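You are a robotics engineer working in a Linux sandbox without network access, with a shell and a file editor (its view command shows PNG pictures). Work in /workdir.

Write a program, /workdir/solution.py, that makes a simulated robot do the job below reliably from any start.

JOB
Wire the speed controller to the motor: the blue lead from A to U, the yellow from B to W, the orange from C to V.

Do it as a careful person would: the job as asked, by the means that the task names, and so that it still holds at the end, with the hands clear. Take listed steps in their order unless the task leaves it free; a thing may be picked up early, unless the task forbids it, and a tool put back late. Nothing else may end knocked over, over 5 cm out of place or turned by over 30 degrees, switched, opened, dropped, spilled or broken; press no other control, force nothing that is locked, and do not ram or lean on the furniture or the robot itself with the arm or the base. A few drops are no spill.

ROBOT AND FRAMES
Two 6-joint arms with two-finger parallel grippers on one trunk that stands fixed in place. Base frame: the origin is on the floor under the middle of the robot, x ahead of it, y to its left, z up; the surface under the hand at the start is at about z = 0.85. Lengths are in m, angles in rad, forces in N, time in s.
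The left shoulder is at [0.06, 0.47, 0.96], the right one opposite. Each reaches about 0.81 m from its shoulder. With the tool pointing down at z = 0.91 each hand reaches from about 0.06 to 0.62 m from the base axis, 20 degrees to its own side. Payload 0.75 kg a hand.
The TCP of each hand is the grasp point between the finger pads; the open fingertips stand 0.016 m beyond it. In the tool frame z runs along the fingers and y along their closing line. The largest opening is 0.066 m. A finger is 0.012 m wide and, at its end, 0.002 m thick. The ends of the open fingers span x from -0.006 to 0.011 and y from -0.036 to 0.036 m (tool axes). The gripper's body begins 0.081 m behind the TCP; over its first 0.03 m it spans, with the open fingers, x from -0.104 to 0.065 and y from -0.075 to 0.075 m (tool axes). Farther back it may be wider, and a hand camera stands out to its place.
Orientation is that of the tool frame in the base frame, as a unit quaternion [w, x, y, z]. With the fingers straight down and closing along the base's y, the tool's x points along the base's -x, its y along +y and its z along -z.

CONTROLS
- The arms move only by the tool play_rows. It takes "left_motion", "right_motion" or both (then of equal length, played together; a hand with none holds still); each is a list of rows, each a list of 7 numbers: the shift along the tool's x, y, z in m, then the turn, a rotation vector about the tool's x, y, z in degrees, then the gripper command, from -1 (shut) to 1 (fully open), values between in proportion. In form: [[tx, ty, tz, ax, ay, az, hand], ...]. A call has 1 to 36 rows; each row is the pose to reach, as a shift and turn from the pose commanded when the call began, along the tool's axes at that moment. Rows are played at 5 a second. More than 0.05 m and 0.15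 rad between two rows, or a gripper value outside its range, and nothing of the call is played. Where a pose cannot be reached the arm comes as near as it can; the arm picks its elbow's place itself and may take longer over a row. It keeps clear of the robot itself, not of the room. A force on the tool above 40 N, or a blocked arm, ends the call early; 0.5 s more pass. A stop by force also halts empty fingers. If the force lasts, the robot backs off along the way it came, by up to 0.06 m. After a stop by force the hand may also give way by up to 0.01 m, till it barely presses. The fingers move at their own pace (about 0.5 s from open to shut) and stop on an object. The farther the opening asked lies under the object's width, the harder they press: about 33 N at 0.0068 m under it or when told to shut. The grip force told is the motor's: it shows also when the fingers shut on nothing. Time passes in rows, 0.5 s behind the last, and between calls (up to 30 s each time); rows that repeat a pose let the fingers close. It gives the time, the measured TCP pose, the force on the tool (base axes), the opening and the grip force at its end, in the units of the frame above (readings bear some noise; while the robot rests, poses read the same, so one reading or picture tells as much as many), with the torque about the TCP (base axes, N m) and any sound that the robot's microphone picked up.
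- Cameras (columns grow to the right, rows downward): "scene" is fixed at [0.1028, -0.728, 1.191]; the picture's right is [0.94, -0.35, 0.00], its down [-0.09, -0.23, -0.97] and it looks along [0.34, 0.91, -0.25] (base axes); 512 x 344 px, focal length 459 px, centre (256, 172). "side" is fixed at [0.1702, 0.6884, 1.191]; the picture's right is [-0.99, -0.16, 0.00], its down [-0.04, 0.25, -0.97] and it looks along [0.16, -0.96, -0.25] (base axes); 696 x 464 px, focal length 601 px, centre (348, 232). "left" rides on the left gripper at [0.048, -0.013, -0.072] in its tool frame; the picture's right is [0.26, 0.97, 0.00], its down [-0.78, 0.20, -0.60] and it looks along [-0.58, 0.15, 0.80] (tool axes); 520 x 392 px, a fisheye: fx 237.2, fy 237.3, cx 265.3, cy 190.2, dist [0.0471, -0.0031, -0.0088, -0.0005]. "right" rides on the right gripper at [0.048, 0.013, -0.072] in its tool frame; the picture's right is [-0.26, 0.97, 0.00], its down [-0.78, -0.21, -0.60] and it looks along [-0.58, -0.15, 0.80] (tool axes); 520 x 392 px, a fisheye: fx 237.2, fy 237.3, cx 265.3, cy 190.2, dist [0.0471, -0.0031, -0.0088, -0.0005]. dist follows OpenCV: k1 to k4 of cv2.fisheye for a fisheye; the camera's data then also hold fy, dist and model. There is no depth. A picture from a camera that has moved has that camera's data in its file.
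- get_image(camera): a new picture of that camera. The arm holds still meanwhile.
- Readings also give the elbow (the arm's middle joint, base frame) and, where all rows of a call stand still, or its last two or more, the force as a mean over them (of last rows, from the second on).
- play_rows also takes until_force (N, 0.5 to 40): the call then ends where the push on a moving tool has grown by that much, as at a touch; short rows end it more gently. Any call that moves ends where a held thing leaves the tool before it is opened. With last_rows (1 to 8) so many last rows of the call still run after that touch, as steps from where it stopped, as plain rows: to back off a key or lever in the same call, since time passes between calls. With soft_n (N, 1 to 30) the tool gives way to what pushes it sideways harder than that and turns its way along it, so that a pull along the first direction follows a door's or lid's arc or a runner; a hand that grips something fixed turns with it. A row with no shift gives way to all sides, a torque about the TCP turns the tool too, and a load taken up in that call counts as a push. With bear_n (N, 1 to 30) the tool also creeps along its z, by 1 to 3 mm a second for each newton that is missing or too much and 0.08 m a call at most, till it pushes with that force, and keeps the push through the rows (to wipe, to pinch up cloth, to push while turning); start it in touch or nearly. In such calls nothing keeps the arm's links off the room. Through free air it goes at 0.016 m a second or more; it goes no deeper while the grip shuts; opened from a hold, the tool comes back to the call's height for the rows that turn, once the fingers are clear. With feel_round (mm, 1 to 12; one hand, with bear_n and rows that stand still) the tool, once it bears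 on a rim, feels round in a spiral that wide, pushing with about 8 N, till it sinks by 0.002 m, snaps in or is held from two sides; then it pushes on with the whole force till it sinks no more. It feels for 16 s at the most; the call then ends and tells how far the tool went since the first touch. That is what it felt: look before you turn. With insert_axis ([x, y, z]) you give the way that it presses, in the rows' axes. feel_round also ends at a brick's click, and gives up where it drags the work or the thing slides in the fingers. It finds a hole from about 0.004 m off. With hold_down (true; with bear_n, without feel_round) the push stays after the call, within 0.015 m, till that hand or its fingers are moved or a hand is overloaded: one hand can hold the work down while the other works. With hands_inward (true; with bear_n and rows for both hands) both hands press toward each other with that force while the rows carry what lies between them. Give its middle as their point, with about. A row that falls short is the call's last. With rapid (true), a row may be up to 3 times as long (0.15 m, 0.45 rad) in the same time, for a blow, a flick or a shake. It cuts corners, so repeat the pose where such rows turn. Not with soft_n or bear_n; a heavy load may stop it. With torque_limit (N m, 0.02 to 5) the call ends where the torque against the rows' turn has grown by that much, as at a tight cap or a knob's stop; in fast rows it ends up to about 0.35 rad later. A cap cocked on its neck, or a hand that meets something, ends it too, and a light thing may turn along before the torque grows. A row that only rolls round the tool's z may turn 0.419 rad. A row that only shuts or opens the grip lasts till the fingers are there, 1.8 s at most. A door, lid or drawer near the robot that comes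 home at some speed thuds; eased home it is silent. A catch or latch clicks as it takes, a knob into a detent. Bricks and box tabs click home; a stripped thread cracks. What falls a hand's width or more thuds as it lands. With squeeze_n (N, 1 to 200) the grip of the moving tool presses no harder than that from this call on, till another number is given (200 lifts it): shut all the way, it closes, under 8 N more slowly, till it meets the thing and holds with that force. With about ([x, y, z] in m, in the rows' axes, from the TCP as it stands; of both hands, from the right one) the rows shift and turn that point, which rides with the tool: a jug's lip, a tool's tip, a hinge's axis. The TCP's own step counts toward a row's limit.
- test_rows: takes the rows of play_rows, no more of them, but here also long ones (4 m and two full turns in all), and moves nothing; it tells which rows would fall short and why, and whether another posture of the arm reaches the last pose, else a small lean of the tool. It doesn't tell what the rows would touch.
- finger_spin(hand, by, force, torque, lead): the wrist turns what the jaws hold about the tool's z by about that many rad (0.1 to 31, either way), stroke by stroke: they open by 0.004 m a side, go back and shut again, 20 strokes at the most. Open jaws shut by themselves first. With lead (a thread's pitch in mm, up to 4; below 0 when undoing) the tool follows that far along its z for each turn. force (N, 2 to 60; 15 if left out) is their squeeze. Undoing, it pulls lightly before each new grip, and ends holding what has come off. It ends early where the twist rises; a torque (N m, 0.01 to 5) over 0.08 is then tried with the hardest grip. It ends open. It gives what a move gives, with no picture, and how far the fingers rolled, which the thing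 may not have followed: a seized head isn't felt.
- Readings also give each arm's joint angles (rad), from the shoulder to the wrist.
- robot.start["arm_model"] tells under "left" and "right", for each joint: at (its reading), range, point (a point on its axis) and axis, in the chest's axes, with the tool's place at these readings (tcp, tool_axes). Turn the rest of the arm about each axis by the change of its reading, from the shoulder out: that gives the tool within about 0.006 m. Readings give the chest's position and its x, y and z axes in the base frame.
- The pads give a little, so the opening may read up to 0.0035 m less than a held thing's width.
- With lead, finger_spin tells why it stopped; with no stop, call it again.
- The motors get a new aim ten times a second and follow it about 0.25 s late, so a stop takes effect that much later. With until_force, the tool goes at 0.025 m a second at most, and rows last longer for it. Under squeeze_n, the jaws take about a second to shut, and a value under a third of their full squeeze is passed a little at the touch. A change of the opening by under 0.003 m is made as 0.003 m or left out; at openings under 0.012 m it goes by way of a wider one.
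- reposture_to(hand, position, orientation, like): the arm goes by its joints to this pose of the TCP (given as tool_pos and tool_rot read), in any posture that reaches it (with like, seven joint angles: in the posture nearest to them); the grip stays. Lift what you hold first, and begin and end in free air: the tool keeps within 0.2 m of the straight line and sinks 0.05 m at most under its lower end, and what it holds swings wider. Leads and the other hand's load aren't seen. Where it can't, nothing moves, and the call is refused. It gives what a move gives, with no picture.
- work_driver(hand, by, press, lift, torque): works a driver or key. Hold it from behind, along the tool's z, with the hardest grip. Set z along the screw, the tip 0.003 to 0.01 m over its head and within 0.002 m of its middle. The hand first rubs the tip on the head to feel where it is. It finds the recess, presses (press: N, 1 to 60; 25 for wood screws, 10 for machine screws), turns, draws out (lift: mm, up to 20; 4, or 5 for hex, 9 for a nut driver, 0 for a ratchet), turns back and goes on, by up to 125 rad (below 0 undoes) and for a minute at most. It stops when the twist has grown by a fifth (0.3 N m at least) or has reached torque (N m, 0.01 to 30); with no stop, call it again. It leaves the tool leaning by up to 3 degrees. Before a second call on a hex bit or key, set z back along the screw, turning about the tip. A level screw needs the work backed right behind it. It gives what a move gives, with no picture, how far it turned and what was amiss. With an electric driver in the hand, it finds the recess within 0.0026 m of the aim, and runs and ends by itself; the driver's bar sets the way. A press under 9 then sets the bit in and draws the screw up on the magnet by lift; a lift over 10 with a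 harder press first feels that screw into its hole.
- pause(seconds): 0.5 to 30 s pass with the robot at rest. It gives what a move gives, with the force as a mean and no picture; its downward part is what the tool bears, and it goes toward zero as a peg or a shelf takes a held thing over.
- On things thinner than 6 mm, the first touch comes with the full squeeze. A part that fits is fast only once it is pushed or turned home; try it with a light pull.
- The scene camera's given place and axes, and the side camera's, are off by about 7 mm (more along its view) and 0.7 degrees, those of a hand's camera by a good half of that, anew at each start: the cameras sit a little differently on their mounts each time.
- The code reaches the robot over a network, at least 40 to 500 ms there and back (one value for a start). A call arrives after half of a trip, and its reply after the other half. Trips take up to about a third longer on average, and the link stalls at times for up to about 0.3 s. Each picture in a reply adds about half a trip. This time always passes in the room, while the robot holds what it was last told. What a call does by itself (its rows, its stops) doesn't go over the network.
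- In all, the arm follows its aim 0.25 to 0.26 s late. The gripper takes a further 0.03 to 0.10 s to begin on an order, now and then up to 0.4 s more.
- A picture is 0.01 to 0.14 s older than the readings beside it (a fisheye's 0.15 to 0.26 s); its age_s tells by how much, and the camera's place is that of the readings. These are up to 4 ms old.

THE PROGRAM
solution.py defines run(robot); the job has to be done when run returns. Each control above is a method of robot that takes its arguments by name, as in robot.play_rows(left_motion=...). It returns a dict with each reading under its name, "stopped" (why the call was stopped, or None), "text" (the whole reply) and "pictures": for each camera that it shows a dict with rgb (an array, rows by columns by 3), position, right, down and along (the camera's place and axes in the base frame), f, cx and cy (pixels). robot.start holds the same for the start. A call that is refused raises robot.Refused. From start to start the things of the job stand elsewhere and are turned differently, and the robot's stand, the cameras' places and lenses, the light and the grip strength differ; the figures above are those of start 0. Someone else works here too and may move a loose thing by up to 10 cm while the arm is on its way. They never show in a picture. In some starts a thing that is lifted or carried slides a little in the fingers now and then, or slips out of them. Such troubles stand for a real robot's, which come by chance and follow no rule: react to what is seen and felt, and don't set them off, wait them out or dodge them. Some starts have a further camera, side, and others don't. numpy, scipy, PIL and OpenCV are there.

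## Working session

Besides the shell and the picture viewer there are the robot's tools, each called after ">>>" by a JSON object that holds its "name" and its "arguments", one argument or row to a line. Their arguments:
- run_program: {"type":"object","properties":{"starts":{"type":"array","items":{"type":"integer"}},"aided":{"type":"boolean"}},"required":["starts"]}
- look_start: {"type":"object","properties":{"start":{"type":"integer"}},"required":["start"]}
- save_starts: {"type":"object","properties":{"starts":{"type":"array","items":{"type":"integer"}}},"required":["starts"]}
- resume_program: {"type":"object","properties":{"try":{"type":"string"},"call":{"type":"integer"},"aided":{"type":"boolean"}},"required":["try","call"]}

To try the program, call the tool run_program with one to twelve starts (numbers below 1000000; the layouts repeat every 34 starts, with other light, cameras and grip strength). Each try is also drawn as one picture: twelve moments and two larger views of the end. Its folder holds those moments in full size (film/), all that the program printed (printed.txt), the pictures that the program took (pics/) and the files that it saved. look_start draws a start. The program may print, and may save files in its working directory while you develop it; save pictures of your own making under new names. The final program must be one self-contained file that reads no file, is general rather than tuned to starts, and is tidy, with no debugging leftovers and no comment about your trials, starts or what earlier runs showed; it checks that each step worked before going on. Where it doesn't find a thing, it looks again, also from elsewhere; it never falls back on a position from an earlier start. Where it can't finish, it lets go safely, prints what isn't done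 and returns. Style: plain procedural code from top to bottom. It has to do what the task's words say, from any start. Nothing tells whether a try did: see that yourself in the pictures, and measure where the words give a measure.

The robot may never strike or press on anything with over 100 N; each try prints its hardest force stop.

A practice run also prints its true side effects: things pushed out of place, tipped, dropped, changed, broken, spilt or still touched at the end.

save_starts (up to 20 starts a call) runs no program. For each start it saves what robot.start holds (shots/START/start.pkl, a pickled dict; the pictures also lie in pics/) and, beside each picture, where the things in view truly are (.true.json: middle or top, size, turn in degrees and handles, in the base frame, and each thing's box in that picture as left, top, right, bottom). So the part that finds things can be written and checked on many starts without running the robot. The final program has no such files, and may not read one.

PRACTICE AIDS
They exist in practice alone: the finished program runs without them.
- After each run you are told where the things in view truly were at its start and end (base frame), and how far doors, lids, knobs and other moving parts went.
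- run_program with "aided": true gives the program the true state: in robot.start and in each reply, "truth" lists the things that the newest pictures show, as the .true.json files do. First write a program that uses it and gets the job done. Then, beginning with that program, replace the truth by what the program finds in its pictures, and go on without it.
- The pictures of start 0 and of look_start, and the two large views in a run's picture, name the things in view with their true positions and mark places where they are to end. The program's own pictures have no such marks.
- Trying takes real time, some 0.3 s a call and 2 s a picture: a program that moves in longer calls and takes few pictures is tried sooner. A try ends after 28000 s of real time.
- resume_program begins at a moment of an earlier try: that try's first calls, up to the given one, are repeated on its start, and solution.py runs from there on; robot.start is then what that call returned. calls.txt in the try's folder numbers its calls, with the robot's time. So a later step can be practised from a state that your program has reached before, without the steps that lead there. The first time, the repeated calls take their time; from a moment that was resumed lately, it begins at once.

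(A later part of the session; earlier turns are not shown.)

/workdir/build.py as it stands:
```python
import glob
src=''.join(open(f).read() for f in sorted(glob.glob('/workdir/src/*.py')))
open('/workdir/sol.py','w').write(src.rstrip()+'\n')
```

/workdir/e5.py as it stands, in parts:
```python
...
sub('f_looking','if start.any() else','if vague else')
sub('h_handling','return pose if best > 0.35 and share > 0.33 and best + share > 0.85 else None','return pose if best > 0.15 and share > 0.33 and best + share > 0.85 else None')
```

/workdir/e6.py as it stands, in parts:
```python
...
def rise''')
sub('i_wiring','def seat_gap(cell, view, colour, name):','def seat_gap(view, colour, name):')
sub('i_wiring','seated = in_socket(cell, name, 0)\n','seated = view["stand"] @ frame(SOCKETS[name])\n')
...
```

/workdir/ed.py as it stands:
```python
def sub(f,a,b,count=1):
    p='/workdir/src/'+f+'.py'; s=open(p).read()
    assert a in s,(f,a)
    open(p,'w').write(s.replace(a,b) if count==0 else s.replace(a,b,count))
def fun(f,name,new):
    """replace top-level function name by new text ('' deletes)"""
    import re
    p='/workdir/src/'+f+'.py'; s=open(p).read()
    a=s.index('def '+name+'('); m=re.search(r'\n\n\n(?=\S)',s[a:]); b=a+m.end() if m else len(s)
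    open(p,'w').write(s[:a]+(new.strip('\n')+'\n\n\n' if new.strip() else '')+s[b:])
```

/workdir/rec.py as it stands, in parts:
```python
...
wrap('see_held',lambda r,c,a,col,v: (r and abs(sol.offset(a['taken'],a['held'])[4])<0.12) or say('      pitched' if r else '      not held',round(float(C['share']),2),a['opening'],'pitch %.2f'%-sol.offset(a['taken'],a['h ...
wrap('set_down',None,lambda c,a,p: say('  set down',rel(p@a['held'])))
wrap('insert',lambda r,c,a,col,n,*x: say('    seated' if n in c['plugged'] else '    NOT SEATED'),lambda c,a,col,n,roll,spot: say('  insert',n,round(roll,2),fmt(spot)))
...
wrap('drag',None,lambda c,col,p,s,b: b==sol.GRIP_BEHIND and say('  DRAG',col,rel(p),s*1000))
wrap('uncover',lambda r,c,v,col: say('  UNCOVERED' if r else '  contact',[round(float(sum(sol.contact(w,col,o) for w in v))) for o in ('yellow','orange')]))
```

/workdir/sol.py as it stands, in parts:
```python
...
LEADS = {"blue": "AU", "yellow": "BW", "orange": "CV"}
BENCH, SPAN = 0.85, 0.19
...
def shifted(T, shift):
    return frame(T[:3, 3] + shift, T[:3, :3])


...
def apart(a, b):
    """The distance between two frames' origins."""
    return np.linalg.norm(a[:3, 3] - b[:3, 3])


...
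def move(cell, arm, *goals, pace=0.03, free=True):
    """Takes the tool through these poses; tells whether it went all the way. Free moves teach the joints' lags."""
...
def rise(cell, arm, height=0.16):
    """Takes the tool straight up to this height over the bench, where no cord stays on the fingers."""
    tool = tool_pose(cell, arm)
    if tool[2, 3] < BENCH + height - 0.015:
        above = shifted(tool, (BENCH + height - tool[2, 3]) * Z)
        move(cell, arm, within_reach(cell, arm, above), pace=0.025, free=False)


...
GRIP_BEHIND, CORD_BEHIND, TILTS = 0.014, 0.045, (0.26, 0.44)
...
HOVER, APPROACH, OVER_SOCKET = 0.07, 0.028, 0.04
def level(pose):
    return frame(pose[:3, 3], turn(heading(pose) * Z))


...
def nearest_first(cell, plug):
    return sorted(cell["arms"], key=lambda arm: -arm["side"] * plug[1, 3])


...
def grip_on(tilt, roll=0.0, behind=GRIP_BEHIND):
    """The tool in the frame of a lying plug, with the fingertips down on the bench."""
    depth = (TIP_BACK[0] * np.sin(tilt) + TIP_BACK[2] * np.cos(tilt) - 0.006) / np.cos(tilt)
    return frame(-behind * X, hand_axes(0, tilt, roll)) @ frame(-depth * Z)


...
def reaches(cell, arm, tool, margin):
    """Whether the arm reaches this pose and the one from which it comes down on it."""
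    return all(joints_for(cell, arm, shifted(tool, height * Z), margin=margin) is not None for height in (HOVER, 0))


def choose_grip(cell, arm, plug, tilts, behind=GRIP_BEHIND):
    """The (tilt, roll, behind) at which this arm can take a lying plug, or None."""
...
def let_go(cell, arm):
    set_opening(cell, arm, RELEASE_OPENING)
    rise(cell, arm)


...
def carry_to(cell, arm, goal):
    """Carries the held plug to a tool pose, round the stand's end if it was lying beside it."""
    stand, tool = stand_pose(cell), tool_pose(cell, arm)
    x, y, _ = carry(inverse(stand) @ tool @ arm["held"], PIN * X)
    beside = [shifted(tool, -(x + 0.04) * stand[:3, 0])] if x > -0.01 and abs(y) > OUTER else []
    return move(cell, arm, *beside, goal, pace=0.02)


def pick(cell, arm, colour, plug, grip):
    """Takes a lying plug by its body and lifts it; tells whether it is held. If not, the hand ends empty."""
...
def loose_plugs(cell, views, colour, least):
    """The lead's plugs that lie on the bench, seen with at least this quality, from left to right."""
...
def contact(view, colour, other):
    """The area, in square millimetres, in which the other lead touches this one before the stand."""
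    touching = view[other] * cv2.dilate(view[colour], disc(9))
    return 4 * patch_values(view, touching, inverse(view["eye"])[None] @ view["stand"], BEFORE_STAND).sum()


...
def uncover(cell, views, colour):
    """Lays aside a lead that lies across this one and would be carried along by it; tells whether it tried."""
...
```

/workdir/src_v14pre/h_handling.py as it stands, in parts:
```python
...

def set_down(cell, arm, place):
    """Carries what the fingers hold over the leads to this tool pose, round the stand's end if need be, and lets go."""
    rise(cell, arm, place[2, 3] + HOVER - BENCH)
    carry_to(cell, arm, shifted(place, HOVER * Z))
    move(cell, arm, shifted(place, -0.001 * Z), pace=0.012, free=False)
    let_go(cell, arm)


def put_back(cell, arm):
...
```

>>> {"name": "run_program", "arguments": {
  "starts": [263,297,331,276,284,292,348,362],
  "aided": true
}}

```text
start 263: the program ran to its end; ended at 64 s after 35 calls; force stops 0; side effects: mt orange v is still touched; picture: runs/030_start263/film.png
truly, at the start (base frame, m): yellow lead middle [0.334, 0.207, 0.853]; yellow plug middle [0.392, 0.279, 0.856], turned -71.0 degrees; yellow plug middle [0.425, 0.189, 0.856], turned -70.0 degrees; orange lead middle [0.348, 0.04, 0.853]; orange plug middle [0.407, 0.11, 0.856], turned -72.0 degrees; orange plug middle [0.437, 0.02, 0.856], turned -70.0 degrees; blue lead middle [0.346, -0.033, 0.854]; blue plug middle [0.439, -0.037, 0.856], turned -124.0 degrees; blue plug middle [0.385, -0.117, 0.856], turned -124.0 degrees; motor test stand middle [0.535, 0.048, 0.883], turned -89.0 degrees; receiver switch middle [0.613, 0.004, 0.873], slid to 0.0 (shut 0.0, open 0.01); servo test board middle [0.645, -0.04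, 0.872], turned -84.0 degrees; servo arm middle [0.677, -0.082, 0.899], turned to -0.0 degrees (shut -50.0, open 50.0)
truly, at the end (base frame, m): yellow lead middle [0.334, 0.207, 0.853]; yellow plug middle [0.392, 0.279, 0.856], turned -71.0 degrees; yellow plug middle [0.425, 0.189, 0.856], turned -70.0 degrees; orange lead middle [0.353, 0.036, 0.876]; orange plug middle [0.406, 0.113, 0.856], turned -69.0 degrees; orange plug middle [0.436, 0.02, 0.92], turned -71.0 degrees; blue lead middle [0.348, -0.033, 0.865]; blue plug middle [0.439, -0.038, 0.857], turned -125.0 degrees; blue plug middle [0.385, -0.117, 0.856], turned -124.0 degrees; motor test stand middle [0.535, 0.048, 0.883], turned -89.0 degrees; receiver switch middle [0.613, 0.004, 0.873], slid to 0.0 (shut 0.0, open 0.01); servo test board middle [0.645, -0.04, 0.872], turned -84.0 degrees; servo arm middle [0.677, -0.082, 0.899], turned to -0.0 degrees (shut -50.0, open 50.0); tester button middle [0.767, 0.063, 0.89], slid to -0.0 (shut 0.0, open 0.003); battery tester middle [0.8, 0.1, 0.872], turned -94.0 degrees; spare battery pack middle [0.82, -0.088, 0.864], turned -87.0 degrees
truly, parts that move: receiver switch slides from 0 (shut) to 10 (open) mm: 0 at the start, 0 to 0 on the way, 0 at the end; servo arm turns from -50 (shut) to 50 (open) degrees: -0 at the start, -0 to -0 on the way, -0 at the end; tester button slides from 0 (shut) to 3 (open) mm: -0 at the start, -0 to -0 on the way, -0 at the end
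CRASH

start 297: the program ran to its end; ended at 67 s after 35 calls; force stops 0; side effects: mt orange v is still touched; picture: runs/030_start297/film.png
truly, at the start (base frame, m): yellow lead middle [0.334, 0.207, 0.853]; yellow plug middle [0.392, 0.279, 0.856], turned -71.0 degrees; yellow plug middle [0.424, 0.189, 0.856], turned -70.0 degrees; orange lead middle [0.348, 0.04, 0.853]; orange plug middle [0.407, 0.11, 0.856], turned -72.0 degrees; orange plug middle [0.437, 0.02, 0.856], turned -70.0 degrees; blue lead middle [0.346, -0.033, 0.854]; blue plug middle [0.439, -0.037, 0.856], turned -124.0 degrees; blue plug middle [0.385, -0.117, 0.856], turned -124.0 degrees; motor test stand middle [0.535, 0.048, 0.883], turned -89.0 degrees; receiver switch middle [0.613, 0.004, 0.873], slid to 0.0 (shut 0.0, open 0.01); servo test board middle [0.645, -0.04, 0.872], turned -84.0 degrees
truly, at the end (base frame, m): yellow lead middle [0.334, 0.207, 0.853]; yellow plug middle [0.392, 0.279, 0.856], turned -71.0 degrees; yellow plug middle [0.424, 0.189, 0.856], turned -70.0 degrees; orange lead middle [0.355, 0.034, 0.878]; orange plug middle [0.406, 0.114, 0.856], turned -66.0 degrees; orange plug middle [0.438, 0.019, 0.925], turned -70.0 degrees; blue lead middle [0.348, -0.032, 0.865]; blue plug middle [0.439, -0.038, 0.857], turned -125.0 degrees; blue plug middle [0.384, -0.117, 0.856], turned -125.0 degrees; motor test stand middle [0.535, 0.048, 0.883], turned -89.0 degrees; receiver switch middle [0.613, 0.004, 0.873], slid to 0.0 (shut 0.0, open 0.01); servo test board middle [0.645, -0.04, 0.872], turned -84.0 degrees; servo arm middle [0.677, -0.082, 0.899], turned to -0.0 degrees (shut -50.0, open 50.0); tester button middle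 [0.767, 0.063, 0.89], slid to -0.0 (shut 0.0, open 0.003); battery tester middle [0.8, 0.1, 0.872], turned -94.0 degrees; spare battery pack middle [0.82, -0.087, 0.864], turned -87.0 degrees
truly, parts that move: receiver switch slides from 0 (shut) to 10 (open) mm: 0 at the start, 0 to 0 on the way, 0 at the end; servo arm turns from -50 (shut) to 50 (open) degrees: -0 at the start, -0 to -0 on the way, -0 at the end; tester button slides from 0 (shut) to 3 (open) mm: -0 at the start, -0 to -0 on the way, -0 at the end
CRASH

start 331: the program ran to its end; ended at 65 s after 38 calls; force stops 0; side effects: mt orange v is still touched; picture: runs/030_start331/film.png
truly, at the start (base frame, m): yellow lead middle [0.334, 0.207, 0.853]; yellow plug middle [0.392, 0.279, 0.856], turned -71.0 degrees; yellow plug middle [0.425, 0.189, 0.856], turned -70.0 degrees; orange lead middle [0.348, 0.04, 0.853]; orange plug middle [0.407, 0.11, 0.856], turned -72.0 degrees; orange plug middle [0.437, 0.02, 0.856], turned -70.0 degrees; blue lead middle [0.346, -0.033, 0.854]; blue plug middle [0.439, -0.037, 0.856], turned -124.0 degrees; blue plug middle [0.385, -0.117, 0.856], turned -124.0 degrees; motor test stand middle [0.535, 0.048, 0.883], turned -89.0 degrees; spares tray middle [0.64, 0.465, 0.857], turned -87.0 degrees; receiver switch middle [0.613, 0.004, 0.873], slid to 0.0 (shut 0.0, open 0.01); new battery lead middle [0.648, 0.482, 0.854]; new charge port middle [0.687, 0.437, 0.86], turned -87.0 degrees; servo test board middle [0.645, -0.04, 0.872], turned -84.0 degrees; new battery plug middle [0.676, 0.498, 0.856], turned -90.0 degrees
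truly, at the end (base frame, m): yellow lead middle [0.334, 0.207, 0.853]; yellow plug middle [0.392, 0.279, 0.856], turned -71.0 degrees; yellow plug middle [0.425, 0.189, 0.856], turned -70.0 degrees; orange lead middle [0.355, 0.035, 0.877]; orange plug middle [0.406, 0.113, 0.856], turned -67.0 degrees; orange plug middle [0.439, 0.021, 0.922], turned -70.0 degrees; blue lead middle [0.348, -0.032, 0.865]; blue plug middle [0.439, -0.038, 0.857], turned -125.0 degrees; blue plug middle [0.384, -0.117, 0.856], turned -125.0 degrees; motor test stand middle [0.535, 0.048, 0.883], turned -89.0 degrees; receiver switch middle [0.613, 0.004, 0.873], slid to 0.0 (shut 0.0, open 0.01); servo test board middle [0.645, -0.04, 0.872], turned -84.0 degrees; servo arm middle [0.677, -0.082, 0.899], turned to -0.0 degrees (shut -50.0, open 50.0); tester button middle [0.767, 0.063, 0.89], slid to -0.0 (shut 0.0, open 0.003); battery tester middle [0.8, 0.1, 0.872], turned -94.0 degrees; spare battery pack middle [0.82, -0.088, 0.864], turned -87.0 degrees
truly, parts that move: receiver switch slides from 0 (shut) to 10 (open) mm: 0 at the start, 0 to 0 on the way, 0 at the end; servo arm turns from -50 (shut) to 50 (open) degrees: -0 at the start, -0 to -0 on the way, -0 at the end; tester button slides from 0 (shut) to 3 (open) mm: -0 at the start, -0 to -0 on the way, -0 at the end
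CRASH

start 276: the program ran to its end; ended at 764 s after 336 calls; force stops 0; side effects: none; picture: runs/030_start276/film.png
truly, at the start (base frame, m): yellow lead middle [0.307, 0.106, 0.853]; yellow plug middle [0.379, 0.163, 0.856], turned -83.0 degrees; yellow plug middle [0.391, 0.068, 0.856], turned -83.0 degrees; orange lead middle [0.344, -0.028, 0.853]; orange plug middle [0.426, 0.015, 0.856], turned -94.0 degrees; orange plug middle [0.419, -0.081, 0.856], turned -94.0 degrees; blue lead middle [0.31, -0.148, 0.853]; blue plug middle [0.396, -0.114, 0.856], turned -99.0 degrees; blue plug middle [0.38, -0.209, 0.856], turned -99.0 degrees; motor test stand middle [0.528, -0.034, 0.883], turned -89.0 degrees; receiver switch middle [0.613, -0.096, 0.873], slid to 0.0 (shut 0.0, open 0.01)
truly, at the end (base frame, m): yellow lead middle [0.436, -0.054, 0.876]; yellow plug middle [0.485, 0.05, 0.882], turned -87.0 degrees; yellow plug middle [0.492, -0.157, 0.882], turned -89.0 degrees; orange lead middle [0.415, -0.055, 0.875]; orange plug middle [0.487, 0.015, 0.882], turned -88.0 degrees; orange plug middle [0.491, -0.121, 0.882], turned -88.0 degrees; blue lead middle [0.421, -0.001, 0.87]; blue plug middle [0.484, 0.086, 0.882], turned -88.0 degrees; blue plug middle [0.49, -0.085, 0.882], turned -88.0 degrees; cover screw middle [0.599, 0.338, 0.854], turned 3.0 degrees; spares tray middle [0.64, 0.365, 0.857], turned -87.0 degrees; new battery lead middle [0.648, 0.382, 0.854]; motor test stand middle [0.53, -0.034, 0.883], turned -88.0 degrees; receiver switch middle [0.613, -0.096, 0.873], slid to 0.0 (shut 0.0, open 0.01); servo arm middle [0.677, -0.182, 0.899], turned to -0.0 degrees (shut -50.0, open 50.0); new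 battery plug middle [0.676, 0.398, 0.856], turned -90.0 degrees
truly, parts that move: receiver switch slides from 0 (shut) to 10 (open) mm: 0 at the start, 0 to 0 on the way, 0 at the end; servo arm turns from -50 (shut) to 50 (open) degrees: -0 at the start, -0 to -0 on the way, -0 at the end; tester button slides from 0 (shut) to 3 (open) mm: -0 at the start, -0 to -0 on the way, -0 at the end
All three leads are plugged in.

start 284: the program ran to its end; ended at 568 s after 303 calls; force stops 0; side effects: none; picture: runs/030_start284/film.png
truly, at the start (base frame, m): yellow lead middle [0.294, 0.245, 0.852]; yellow plug middle [0.379, 0.28, 0.856], turned -99.0 degrees; yellow plug middle [0.364, 0.185, 0.856], turned -99.0 degrees; orange lead middle [0.358, 0.052, 0.853]; orange plug middle [0.421, 0.119, 0.856], turned -74.0 degrees; orange plug middle [0.447, 0.027, 0.856], turned -74.0 degrees; blue lead middle [0.341, -0.068, 0.853]; blue plug middle [0.413, -0.011, 0.856], turned -83.0 degrees; blue plug middle [0.425, -0.106, 0.856], turned -83.0 degrees; motor test stand middle [0.537, 0.085, 0.883], turned -90.0 degrees; receiver switch middle [0.613, 0.004, 0.873], slid to 0.0 (shut 0.0, open 0.01); servo test board middle [0.645, -0.04, 0.872], turned -84.0 degrees; servo arm middle [0.677, -0.082, 0.899], turned to -0.0 degrees (shut -50.0, open 50.0)
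truly, at the end (base frame, m): yellow lead middle [0.448, 0.071, 0.876]; yellow plug middle [0.504, 0.172, 0.882], turned -91.0 degrees; yellow plug middle [0.496, -0.036, 0.882], turned -93.0 degrees; orange lead middle [0.426, 0.071, 0.875]; orange plug middle [0.502, 0.136, 0.882], turned -92.0 degrees; orange plug middle [0.497, 0.0, 0.882], turned -92.0 degrees; blue lead middle [0.436, 0.126, 0.87]; blue plug middle [0.504, 0.208, 0.882], turned -92.0 degrees; blue plug middle [0.499, 0.036, 0.882], turned -93.0 degrees; motor test stand middle [0.542, 0.084, 0.883], turned -92.0 degrees; spares tray middle [0.64, 0.465, 0.857], turned -87.0 degrees; new battery lead middle [0.648, 0.482, 0.854]; new charge port middle [0.687, 0.437, 0.86], turned -87.0 degrees
truly, parts that move: receiver switch slides from 0 (shut) to 10 (open) mm: 0 at the start, 0 to 0 on the way, 0 at the end; servo arm turns from -50 (shut) to 50 (open) degrees: -0 at the start, -0 to -0 on the way, -0 at the end; tester button slides from 0 (shut) to 3 (open) mm: -0 at the start, -0 to -0 on the way, -0 at the end
All three leads are plugged in.

start 292: the program ran to its end; ended at 580 s after 333 calls; force stops 0; side effects: none; picture: runs/030_start292/film.png
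truly, at the start (base frame, m): yellow lead middle [0.241, 0.105, 0.853]; yellow plug middle [0.303, 0.173, 0.856], turned -74.0 degrees; yellow plug middle [0.33, 0.081, 0.856], turned -74.0 degrees; orange lead middle [0.257, -0.058, 0.853]; orange plug middle [0.327, 0.001, 0.856], turned -81.0 degrees; orange plug middle [0.342, -0.094, 0.856], turned -81.0 degrees; blue lead middle [0.24, -0.191, 0.853]; blue plug middle [0.314, -0.136, 0.856], turned -85.0 degrees; blue plug middle [0.323, -0.232, 0.856], turned -85.0 degrees; motor test stand middle [0.434, -0.047, 0.883], turned -90.0 degrees; receiver switch middle [0.513, -0.096, 0.873], slid to 0.0 (shut 0.0, open 0.01); servo arm middle [0.577, -0.182, 0.899], turned to -0.0 degrees (shut -50.0, open 50.0); servo test board middle [0.545, -0.14, 0.872], turned -84.0 degrees; cover screw middle [0.487, 0.337, 0.854], turned 3.0 degrees; cover screw middle [0.499, 0.338, 0.854], turned 3.0 degrees; cover screw middle [0.511, 0.338, 0.854], turned 3.0 degrees
truly, at the end (base frame, m): yellow lead middle [0.34, -0.064, 0.875]; yellow plug middle [0.393, 0.039, 0.882], turned -90.0 degrees; yellow plug middle [0.39, -0.169, 0.882], turned -91.0 degrees; orange lead middle [0.318, -0.063, 0.874]; orange plug middle [0.393, 0.003, 0.882], turned -91.0 degrees; orange plug middle [0.391, -0.133, 0.882], turned -91.0 degrees; blue lead middle [0.329, -0.009, 0.865]; blue plug middle [0.393, 0.075, 0.882], turned -90.0 degrees; blue plug middle [0.391, -0.097, 0.882], turned -91.0 degrees; spares tray middle [0.54, 0.365, 0.857], turned -87.0 degrees; servo arm middle [0.577, -0.182, 0.899], turned to -0.0 degrees (shut -50.0, open 50.0); new battery plug middle [0.576, 0.398, 0.856], turned -90.0 degrees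; new charge port middle [0.587, 0.337, 0.86], turned -87.0 degrees; servo test board middle [0.545, -0.14, 0.872], turned -84.0 degrees; receiver switch middle [0.513, -0.096, 0.873], slid to 0.0 (shut 0.0, open 0.01); motor test stand middle [0.434, -0.047, 0.883], turned -90.0 degrees
truly, parts that move: receiver switch slides from 0 (shut) to 10 (open) mm: 0 at the start, 0 to 0 on the way, 0 at the end; servo arm turns from -50 (shut) to 50 (open) degrees: -0 at the start, -0 to -0 on the way, -0 at the end; tester button slides from 0 (shut) to 3 (open) mm: -0 at the start, -0 to -0 on the way, -0 at the end
All three leads are plugged in.

start 348: the program ran to its end; ended at 799 s after 369 calls; force stops 0; side effects: none; picture: runs/030_start348/film.png
truly, at the start (base frame, m): yellow lead middle [0.389, 0.276, 0.853]; yellow plug middle [0.475, 0.31, 0.856], turned -99.0 degrees; yellow plug middle [0.459, 0.216, 0.856], turned -99.0 degrees; orange lead middle [0.307, 0.118, 0.853]; orange plug middle [0.38, 0.174, 0.856], turned -84.0 degrees; orange plug middle [0.39, 0.078, 0.856], turned -84.0 degrees; blue lead middle [0.299, -0.091, 0.853]; blue plug middle [0.389, -0.071, 0.856], turned -109.0 degrees; blue plug middle [0.358, -0.162, 0.856], turned -109.0 degrees; motor test stand middle [0.477, 0.008, 0.883], turned -91.0 degrees; receiver switch middle [0.563, -0.046, 0.873], slid to 0.0 (shut 0.0, open 0.01); servo test board middle [0.595, -0.09, 0.872], turned -84.0 degrees; servo arm middle [0.627, -0.132, 0.899], turned to -0.0 degrees (shut -50.0, open 50.0)
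truly, at the end (base frame, m): yellow lead middle [0.383, -0.008, 0.877]; yellow plug middle [0.437, 0.094, 0.882], turned -90.0 degrees; yellow plug middle [0.433, -0.113, 0.882], turned -92.0 degrees; orange lead middle [0.36, -0.007, 0.876]; orange plug middle [0.436, 0.059, 0.882], turned -91.0 degrees; orange plug middle [0.433, -0.077, 0.882], turned -91.0 degrees; blue lead middle [0.37, 0.046, 0.871]; blue plug middle [0.437, 0.131, 0.882], turned -91.0 degrees; blue plug middle [0.434, -0.041, 0.882], turned -91.0 degrees; cover screw middle [0.537, 0.387, 0.854], turned 3.0 degrees; cover screw middle [0.549, 0.388, 0.854], turned 3.0 degrees; cover screw middle [0.561, 0.388, 0.854], turned 3.0 degrees; cover screw middle [0.573, 0.389, 0.854], turned 3.0 degrees; spares tray middle [0.59, 0.415, 0.857], turned -87.0 degrees; new battery lead middle [0.598, 0.432, 0.854]; new charge port middle [0.637, 0.387, 0.86], turned -87.0 degrees
truly, parts that move: receiver switch slides from 0 (shut) to 10 (open) mm: 0 at the start, 0 to 0 on the way, 0 at the end; servo arm turns from -50 (shut) to 50 (open) degrees: -0 at the start, -0 to -0 on the way, -0 at the end; tester button slides from 0 (shut) to 3 (open) mm: -0 at the start, -0 to -0 on the way, -0 at the end
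All three leads are plugged in.

start 362: the program ran to its end; ended at 651 s after 333 calls; force stops 0; side effects: none; picture: runs/030_start362/film.png
truly, at the start (base frame, m): yellow lead middle [0.233, 0.089, 0.854]; yellow plug middle [0.312, 0.135, 0.856], turned -90.0 degrees; yellow plug middle [0.313, 0.043, 0.856], turned -91.0 degrees; orange lead middle [0.26, 0.116, 0.853]; orange plug middle [0.335, 0.17, 0.856], turned -85.0 degrees; orange plug middle [0.343, 0.074, 0.856], turned -86.0 degrees; blue lead middle [0.243, -0.106, 0.853]; blue plug middle [0.32, -0.055, 0.856], turned -88.0 degrees; blue plug middle [0.324, -0.151, 0.856], turned -88.0 degrees; motor test stand middle [0.438, 0.074, 0.883], turned -89.0 degrees; receiver switch middle [0.513, -0.046, 0.873], slid to 0.0 (shut 0.0, open 0.01); servo test board middle [0.545, -0.09, 0.872], turned -84.0 degrees; servo arm middle [0.577, -0.132, 0.899], turned to -0.0 degrees (shut -50.0, open 50.0); tester button middle [0.667, 0.013, 0.89], slid to -0.0 (shut 0.0, open 0.003)
truly, at the end (base frame, m): yellow lead middle [0.344, 0.054, 0.877]; yellow plug middle [0.394, 0.159, 0.882], turned -88.0 degrees; yellow plug middle [0.399, -0.049, 0.882], turned -89.0 degrees; orange lead middle [0.321, 0.053, 0.877]; orange plug middle [0.395, 0.123, 0.882], turned -88.0 degrees; orange plug middle [0.397, -0.013, 0.882], turned -88.0 degrees; blue lead middle [0.332, 0.105, 0.87]; blue plug middle [0.393, 0.195, 0.882], turned -88.0 degrees; blue plug middle [0.397, 0.023, 0.882], turned -89.0 degrees; spares tray middle [0.54, 0.415, 0.857], turned -87.0 degrees; motor test stand middle [0.438, 0.074, 0.883], turned -89.0 degrees; servo arm middle [0.577,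 -0.132, 0.899], turned to -0.0 degrees (shut -50.0, open 50.0); servo test board middle [0.545, -0.09, 0.872], turned -84.0 degrees; receiver switch middle [0.513, -0.046, 0.873], slid to 0.0 (shut 0.0, open 0.01); solder dispenser middle [0.703, 0.436, 0.858], turned 96.0 degrees
truly, parts that move: receiver switch slides from 0 (shut) to 10 (open) mm: 0 at the start, 0 to 0 on the way, 0 at the end; servo arm turns from -50 (shut) to 50 (open) degrees: -0 at the start, -0 to -0 on the way, -0 at the end; tester button slides from 0 (shut) to 3 (open) mm: -0 at the start, -0 to -0 on the way, -0 at the end
All three leads are plugged in.
```

```bash
cd /workdir; tail -22 runs/030_start263/trace.txt; python3 br.py 030
```

```text
Traceback (most recent call last):
  File "/workdir/rec.py", line 108, in main
    try: f(Rec(robot))
         ~^^^^^^^^^^^^
  File "/workdir/sol.py", line 1587, in run
    if not (find_stand(cell) and wire(cell)):
                                 ~~~~^^^^^^
  File "/workdir/sol.py", line 1564, in wire
    if lifts and uncover(cell, views, next(iter(LEADS))):
                 ~~~~~~~^^^^^^^^^^^^^^^^^^^^^^^^^^^^^^^^
  File "/workdir/rec.py", line 28, in g
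    r=f(*a,**k)
  File "/workdir/sol.py", line 1498, in uncover
    return lift_aside(cell, other, near if apart(near, far) > 0.08 else far, side)
  File "/workdir/sol.py", line 1485, in lift_aside
    set_down(cell, arm, place @ grip_on(*grip), 0.11)
    ~~~~~~~~^^^^^^^^^^^^^^^^^^^^^^^^^^^^^^^^^^^^^^^^^
  File "/workdir/rec.py", line 27, in g
    if before: before(*a,**k)
               ~~~~~~^^^^^^^^
TypeError: <lambda>() takes 3 positional arguments but 4 were given
[35 p13 63s] real 93 cpu 8
030_start263 l(-58,-23,19) Traceback (most recent call last): TypeError: <lambda>() takes 3 positional arguments but 4 were given END 63s real 93 cpu 8
030_start276 {contact [1, 0]} |p8 l(-91,-80,-10) >(-96,-0) |p16 r(-111,-177,-44) U ~-2 +1 |p29 l(-70,40,21) A ~-2 +1 |p42 l(-93,105,7) >(-130,8) |p50 l(-138,149,38) B ~~~-2 +2 |p67 r(-124,-17,-42) W ~-2 +2 |p80 {DRAW OUT (-59,57,7 -0d)} {shut on 0.0014} |p85 r(-64,-46,-4) V ~-2 +3 |p98 l(-111,70,58) C ~-2 +1 |p111 END 764s real 1334 cpu 72
030_start284 {contact [1, 0]} |p8 l(-79,-96,7) >(-66,-8) |p15 r(-73,-187,-35) U ~-2 +2 |p28 l(-47,14,-5) A ~-2 +3 |p40 l(-142,92,-7) >(-119,-19) |p48 l(-150,132,45) B ~-2 +1 |p60 r(-116,-37,-43) W ~-2 +1 |p73 r(-52,-58,19) {slid 0.65>0.90 -2mm} V ~-2 +2 |p85 orange (-84,33,8 32d) EXTRA VIEWS 6 l(-84,33,32) C ~-2 +1 |p101 END 568s real 1076 cpu 72
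030_start292 {contact [0, 0]} |p8 l(-76,-91,6) >(-86,-11) |p17 r(-83,-167,-30) U ~-2 +1 |p30 l(-60,19,4) A ~-2 +1 |p43 l(-64,129,17) >(-127,-2) |p51 l(-139,122,36) B ~~~+2 +0 {gap U 1.0 close} |p68 r(-118,-21,-35) W ~-2 +1 |p81 {DRAW OUT (-62,51,7 11d)} {shut on 0.0019} |p86 r(-52,-46,11) V ~-2 +1 |p99 l(-117,52,54) C ~+2 +0 |p111 END 580s real 1134 cpu 67
030_start297 l(-58,-24,19) Traceback (most recent call last): TypeError: <lambda>() takes 3 positional arguments but 4 were given END 66s real 91 cpu 9
030_start331 l(-55,-24,19) Traceback (most recent call last): TypeError: <lambda>() takes 3 positional arguments but 4 were given END 65s real 95 cpu 9
030_start348 {contact [0, 0]} |p8 l(-44,-85,-18) >(-64,-7) |p16 r(-77,-176,-40) U ~-2 +1 |p29 l(-46,9,-8) A ~-2 +2 {gap U 1.1 close} |p42 l(23,208,-5) >(-129,20) |p50 l(-114,179,29) {PARTED -1 7.2/0.0/F-3 7.7/0.7/F-1 7.9/15.1/F-1 7.4/30.4/F-1 7.2/24.9/F0} {PICK FAILED} |p56 l(-126,193,31) B ~-2 +1 |p69 r(-126,-1,-42) W ~~-2 +2 |p84 {DRAW OUT (-48,70,7 7d)} {shut on 0.0016} |p89 l(-115,57,-17) >(-126,10) |p97 l(-91,136,11) C ~-2 +1 |p109 r(-116,-33,-42) V ~+2 +0 {gap V 1.9 close} |p122 END 799s real 1313 cpu 79
030_start362 {contact [0, 0]} |p8 l(-79,-126,-0) >(-115,34) |p15 r(-131,-113,-35) U ~-2 +2 |p27 l(-110,49,33) {!! play_rows stopped in row 8 (left hand): the held thing left the tool; the commanded pos} {move failed left (-126,40,93 -149d) withdraw} {PICK FAILED} |p33 l(-100,49,33) A ~-2 +2 |p45 l(-85,82,9) B ~-2 +1 |p58 r(-83,-32,-30) W ~-2 +1 |p72 orange (-61,101,7 7d) (-47,2,7 6d) EXTRA VIEWS 4 {DRAW OUT (-61,101,7 7d)} {shut on 0.0015} |p79 {DRAW OUT (-48,2,6 8d)} {shut on 0.0012} |p85 l(-103,97,13) C ~-2 +1 |p98 r(-94,-34,-30) V ~-2 +1 |p111 END 650s real 1234 cpu 75
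```

```bash
cd /workdir && sed -i "s/wrap('set_down',None,lambda c,a,p: /wrap('set_down',None,lambda c,a,p,*h: /" rec.py && ls runs/030_start263/pics | grep png | tail -12; python3 - <<'EOF'
import cv2,glob,numpy as np
F=sorted(glob.glob('/workdir/runs/030_start263/pics/*.png'))[-6:]
ims=[cv2.resize(cv2.imread(f),None,fx=1.25,fy=1.25,interpolation=cv2.INTER_CUBIC) for f in F]
cv2.imwrite('/workdir/v/a.png',np.vstack([np.hstack(ims[:3]),np.hstack(ims[3:])]))
EOF
```

```text
009_right.png
012_right.png
016_left.png
019_left.png
024_right.png
028_right.png
031_left.png
035_left.png
038_left.png
040_left.png
041_left.png
045_left.png
```

View /workdir/v/a.png

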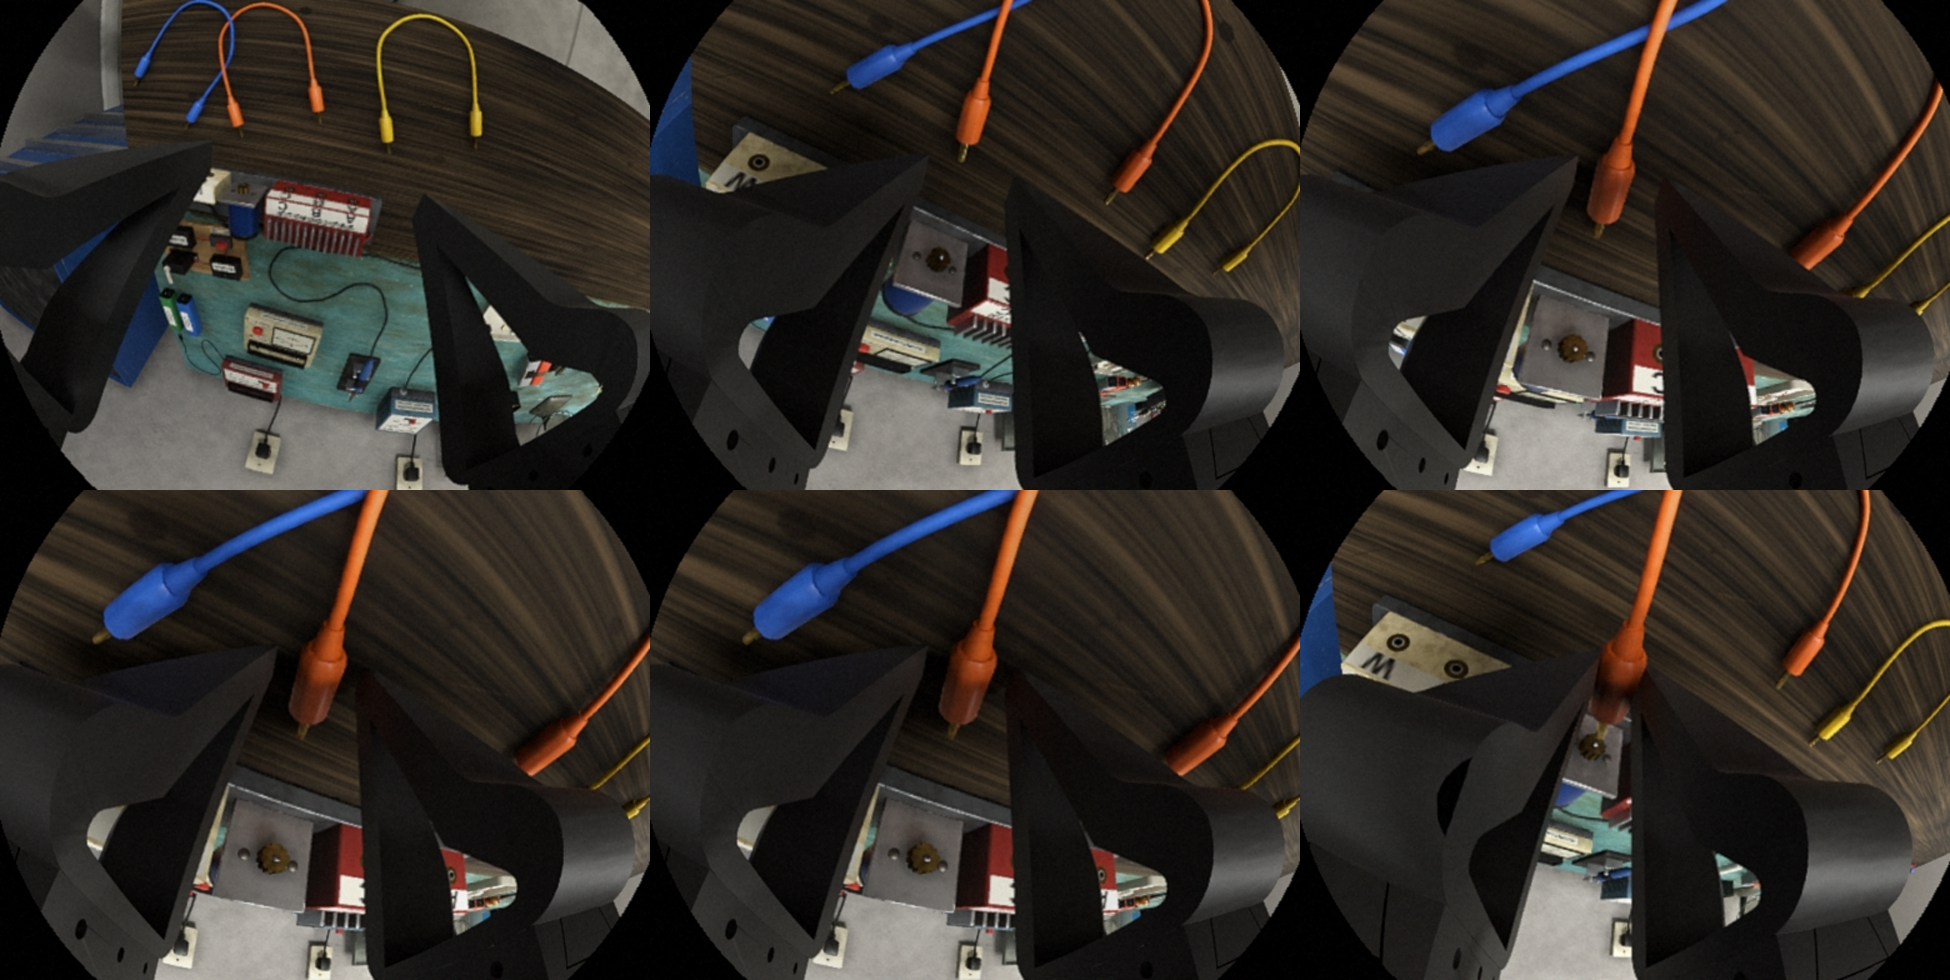

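```bash
cd /workdir && python3 - <<'EOF'
import cv2,glob,numpy as np
ims=[]
for s in (263,297,331):
    f=sorted(glob.glob(f'/workdir/runs/030_start{s}/pics/*.png'))[7 if s!=331 else 8]
    for f in sorted(glob.glob(f'/workdir/runs/030_start{s}/pics/*left.png'))[-6:-5]:
        ims.append(cv2.resize(cv2.imread(f)[0:110,100:270],None,fx=3.5,fy=3.5,interpolation=cv2.INTER_CUBIC))
cv2.imwrite('/workdir/v/a.png',np.hstack(ims))
EOF
```

```text
(no output)
```

View /workdir/v/a.png

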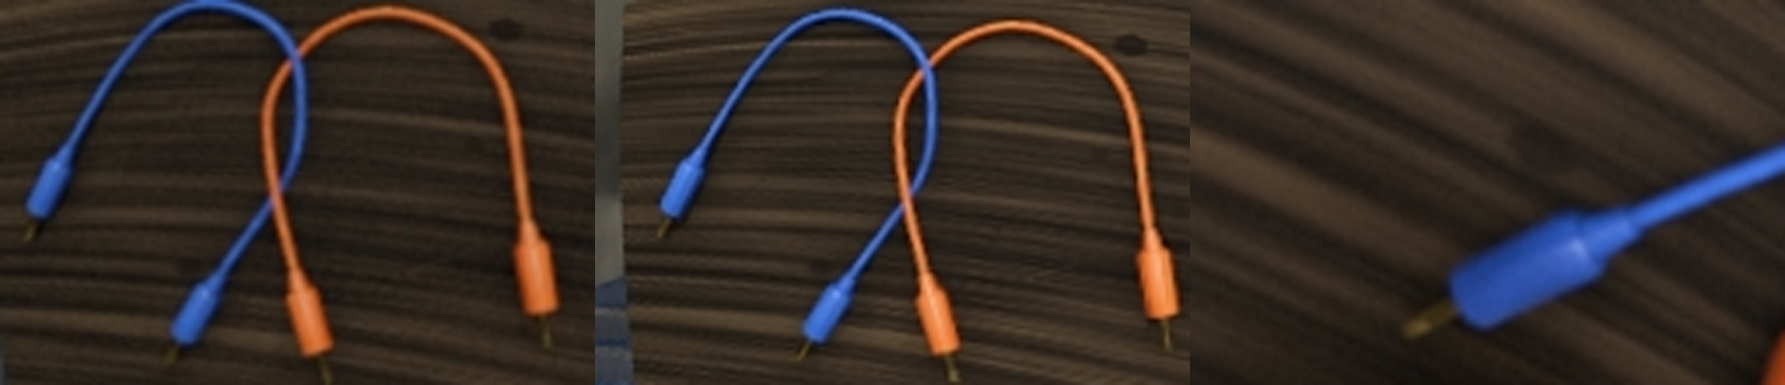

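```bash
cd /workdir && cat > /tmp/e.py <<'EOF'
from ed import *
fun('h_handling','set_down','''
def set_down(cell, arm, place):
    """Carries what the fingers hold over the leads to this tool pose, round the stand's end if need be, and lets go."""
    rise(cell, arm, place[2, 3] + HOVER - BENCH)
    carry_to(cell, arm, shifted(place, HOVER * Z))
    move(cell, arm, shifted(place, -0.001 * Z), pace=0.012, free=False)
    let_go(cell, arm)
''')
fun('i_wiring','lift_aside','''
def lay_at(cell, colour, plug, place):
    """Takes a lying plug to another place on the bench; tells whether a hand could try."""
    for arm in nearest_first(cell, plug):
        grip = choose_grip(cell, arm, plug, TILTS)
        if grip and reaches(cell, arm, place @ grip_on(*grip), 0.7):
            if pick(cell, arm, colour, plug, grip):
                set_down(cell, arm, place @ grip_on(*grip))
            return True
    return False
''')
fun('i_wiring','uncover','''
def unhook(cell, views, colour):
    """A lead that crosses this one twice may be hooked into it, so its nearer plug is laid between this one's plugs.

    Tells whether that was tried."""
    for other in LEADS:
        if other != colour and sum(contact(view, colour, other) for view in views) > 160:
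            ours, theirs = (loose_plugs(cell, views, lead, 0.4) for lead in (colour, other))
            if len(ours) == len(theirs) == 2:
                place = level(np.mean(ours, 0))
                plug = min(theirs, key=lambda plug: apart(plug, place))
                return apart(plug, place) > apart(ours[0], place) and lay_at(cell, other, plug, place)
    return False
''')
sub('i_wiring','lifts and uncover(','lifts and unhook(')
EOF
PYTHONPATH=. python3 /tmp/e.py && python3 build.py && awk 'length>120{print FILENAME": "FNR}' sol.py; python3 -c "import sol"; sed -i "s/wrap('uncover'/wrap('unhook'/; s/UNCOVERED/UNHOOKED/" rec.py; python3 -c "
for n in (365,399,433,467): print(n,n%34)"
```

```text
365 25
399 25
433 25
467 25
```

>>> {"name": "run_program", "arguments": {
  "starts": [365,399,433,467],
  "aided": true
}}

```text
start 365: the program ran to its end; ended at 707 s after 333 calls; force stops 0; side effects: none; picture: runs/031_start365/film.png
truly, at the start (base frame, m): yellow lead middle [0.334, 0.207, 0.853]; yellow plug middle [0.392, 0.279, 0.856], turned -71.0 degrees; yellow plug middle [0.425, 0.189, 0.856], turned -70.0 degrees; orange lead middle [0.348, 0.04, 0.853]; orange plug middle [0.407, 0.11, 0.856], turned -72.0 degrees; orange plug middle [0.437, 0.02, 0.856], turned -70.0 degrees; blue lead middle [0.346, -0.033, 0.854]; blue plug middle [0.439, -0.037, 0.856], turned -124.0 degrees; blue plug middle [0.385, -0.117, 0.856], turned -124.0 degrees; motor test stand middle [0.535, 0.048, 0.883], turned -89.0 degrees; receiver switch middle [0.613, 0.004, 0.873], slid to 0.0 (shut 0.0, open 0.01); servo test board middle [0.645, -0.04, 0.872], turned -84.0 degrees; servo arm middle [0.677, -0.082, 0.899], turned to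 -0.0 degrees (shut -50.0, open 50.0)
truly, at the end (base frame, m): yellow lead middle [0.441, 0.029, 0.876]; yellow plug middle [0.492, 0.133, 0.882], turned -88.0 degrees; yellow plug middle [0.495, -0.075, 0.882], turned -90.0 degrees; orange lead middle [0.419, 0.028, 0.876]; orange plug middle [0.493, 0.097, 0.882], turned -89.0 degrees; orange plug middle [0.494, -0.039, 0.882], turned -89.0 degrees; blue lead middle [0.427, 0.083, 0.869]; blue plug middle [0.492, 0.169, 0.882], turned -89.0 degrees; blue plug middle [0.493, -0.003, 0.882], turned -90.0 degrees; motor test stand middle [0.535, 0.048, 0.883], turned -89.0 degrees; spares tray middle [0.64, 0.465, 0.857], turned -87.0 degrees; new battery lead middle [0.648, 0.482, 0.854]; new charge port middle [0.687, 0.437, 0.86], turned -87.0 degrees
truly, parts that move: receiver switch slides from 0 (shut) to 10 (open) mm: 0 at the start, 0 to 0 on the way, 0 at the end; servo arm turns from -50 (shut) to 50 (open) degrees: -0 at the start, -0 to -0 on the way, -0 at the end; tester button slides from 0 (shut) to 3 (open) mm: -0 at the start, -0 to -0 on the way, -0 at the end
All three leads are plugged in.

start 399: the program ran to its end; ended at 653 s after 322 calls; force stops 0; side effects: none; picture: runs/031_start399/film.png
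truly, at the start (base frame, m): yellow lead middle [0.334, 0.207, 0.853]; yellow plug middle [0.392, 0.279, 0.856], turned -71.0 degrees; yellow plug middle [0.425, 0.189, 0.856], turned -70.0 degrees; orange lead middle [0.348, 0.04, 0.853]; orange plug middle [0.407, 0.11, 0.856], turned -72.0 degrees; orange plug middle [0.437, 0.02, 0.856], turned -70.0 degrees; blue lead middle [0.346, -0.033, 0.854]; blue plug middle [0.439, -0.037, 0.856], turned -124.0 degrees; blue plug middle [0.385, -0.117, 0.856], turned -124.0 degrees; motor test stand middle [0.535, 0.048, 0.883], turned -89.0 degrees; receiver switch middle [0.613, 0.004, 0.873], slid to 0.0 (shut 0.0, open 0.01); servo test board middle [0.645, -0.04, 0.872], turned -84.0 degrees; spares tray middle [0.64, 0.465, 0.857], turned -87.0 degrees; servo arm middle [0.677, -0.082, 0.899], turned to -0.0 degrees (shut -50.0, open 50.0); new battery lead middle [0.648, 0.482, 0.854]
truly, at the end (base frame, m): yellow lead middle [0.441, 0.029, 0.876]; yellow plug middle [0.492, 0.133, 0.882], turned -88.0 degrees; yellow plug middle [0.495, -0.075, 0.882], turned -90.0 degrees; orange lead middle [0.419, 0.028, 0.876]; orange plug middle [0.493, 0.097, 0.882], turned -89.0 degrees; orange plug middle [0.493, -0.039, 0.882], turned -89.0 degrees; blue lead middle [0.427, 0.083, 0.87]; blue plug middle [0.492, 0.169, 0.882], turned -89.0 degrees; blue plug middle [0.494, -0.003, 0.882], turned -90.0 degrees; motor test stand middle [0.535, 0.048, 0.883], turned -89.0 degrees; spares tray middle [0.64, 0.465, 0.857], turned -87.0 degrees; new battery lead middle [0.648, 0.482, 0.854]; new charge port middle [0.687, 0.437, 0.86], turned -87.0 degrees
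truly, parts that move: receiver switch slides from 0 (shut) to 10 (open) mm: 0 at the start, 0 to 0 on the way, 0 at the end; servo arm turns from -50 (shut) to 50 (open) degrees: -0 at the start, -0 to -0 on the way, -0 at the end; tester button slides from 0 (shut) to 3 (open) mm: -0 at the start, -0 to -0 on the way, -0 at the end
All three leads are plugged in.

start 433: the program ran to its end; ended at 712 s after 354 calls; force stops 0; side effects: none; picture: runs/031_start433/film.png
truly, at the start (base frame, m): yellow lead middle [0.334, 0.207, 0.853]; yellow plug middle [0.392, 0.279, 0.856], turned -71.0 degrees; yellow plug middle [0.424, 0.189, 0.856], turned -70.0 degrees; orange lead middle [0.348, 0.04, 0.853]; orange plug middle [0.407, 0.11, 0.856], turned -72.0 degrees; orange plug middle [0.437, 0.02, 0.856], turned -70.0 degrees; blue lead middle [0.346, -0.033, 0.854]; blue plug middle [0.439, -0.037, 0.856], turned -124.0 degrees; blue plug middle [0.385, -0.117, 0.856], turned -124.0 degrees; motor test stand middle [0.535, 0.048, 0.883], turned -89.0 degrees; receiver switch middle [0.613, 0.004, 0.873], slid to 0.0 (shut 0.0, open 0.01); servo test board middle [0.645, -0.04, 0.872], turned -84.0 degrees; servo arm middle [0.677, -0.082, 0.899], turned to -0.0 degrees (shut -50.0, open 50.0)
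truly, at the end (base frame, m): yellow lead middle [0.441, 0.029, 0.877]; yellow plug middle [0.492, 0.133, 0.882], turned -88.0 degrees; yellow plug middle [0.495, -0.075, 0.882], turned -90.0 degrees; orange lead middle [0.419, 0.029, 0.876]; orange plug middle [0.493, 0.097, 0.882], turned -89.0 degrees; orange plug middle [0.493, -0.039, 0.882], turned -89.0 degrees; blue lead middle [0.427, 0.082, 0.87]; blue plug middle [0.492, 0.169, 0.882], turned -89.0 degrees; blue plug middle [0.493, -0.003, 0.882], turned -90.0 degrees; motor test stand middle [0.535, 0.048, 0.883], turned -89.0 degrees; spares tray middle [0.64, 0.465, 0.857], turned -87.0 degrees; new battery lead middle [0.648, 0.482, 0.854]; new charge port middle [0.687, 0.437, 0.86], turned -87.0 degrees
truly, parts that move: receiver switch slides from 0 (shut) to 10 (open) mm: 0 at the start, 0 to 0 on the way, 0 at the end; servo arm turns from -50 (shut) to 50 (open) degrees: -0 at the start, -0 to -0 on the way, -0 at the end; tester button slides from 0 (shut) to 3 (open) mm: -0 at the start, -0 to -0 on the way, -0 at the end
All three leads are plugged in.

start 467: the program ran to its end; ended at 646 s after 326 calls; force stops 0; side effects: none; picture: runs/031_start467/film.png
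truly, at the start (base frame, m): yellow lead middle [0.334, 0.207, 0.853]; yellow plug middle [0.392, 0.279, 0.856], turned -71.0 degrees; yellow plug middle [0.425, 0.189, 0.856], turned -70.0 degrees; orange lead middle [0.348, 0.04, 0.853]; orange plug middle [0.407, 0.11, 0.856], turned -72.0 degrees; orange plug middle [0.437, 0.02, 0.856], turned -70.0 degrees; blue lead middle [0.346, -0.033, 0.854]; blue plug middle [0.439, -0.037, 0.856], turned -124.0 degrees; blue plug middle [0.385, -0.117, 0.856], turned -124.0 degrees; motor test stand middle [0.535, 0.048, 0.883], turned -89.0 degrees; receiver switch middle [0.613, 0.004, 0.873], slid to 0.0 (shut 0.0, open 0.01); servo test board middle [0.645, -0.04, 0.872], turned -84.0 degrees; servo arm middle [0.677, -0.082, 0.899], turned to -0.0 degrees (shut -50.0, open 50.0)
truly, at the end (base frame, m): yellow lead middle [0.441, 0.029, 0.877]; yellow plug middle [0.492, 0.133, 0.882], turned -88.0 degrees; yellow plug middle [0.495, -0.075, 0.882], turned -90.0 degrees; orange lead middle [0.419, 0.029, 0.876]; orange plug middle [0.493, 0.097, 0.882], turned -89.0 degrees; orange plug middle [0.494, -0.039, 0.882], turned -89.0 degrees; blue lead middle [0.427, 0.083, 0.87]; blue plug middle [0.492, 0.169, 0.882], turned -89.0 degrees; blue plug middle [0.493, -0.003, 0.882], turned -90.0 degrees; cover screw middle [0.611, 0.438, 0.854], turned 3.0 degrees; motor test stand middle [0.535, 0.048, 0.883], turned -89.0 degrees; cover screw middle [0.623, 0.439, 0.854], turned 3.0 degrees; spares tray middle [0.64, 0.465, 0.857], turned -87.0 degrees; new battery lead middle [0.648, 0.482, 0.854]; new charge port middle [0.687, 0.437, 0.86], turned -87.0 degrees
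truly, parts that move: receiver switch slides from 0 (shut) to 10 (open) mm: 0 at the start, 0 to 0 on the way, 0 at the end; servo arm turns from -50 (shut) to 50 (open) degrees: -0 at the start, -0 to -0 on the way, -0 at the end; tester button slides from 0 (shut) to 3 (open) mm: -0 at the start, -0 to -0 on the way, -0 at the end
All three leads are plugged in.
```

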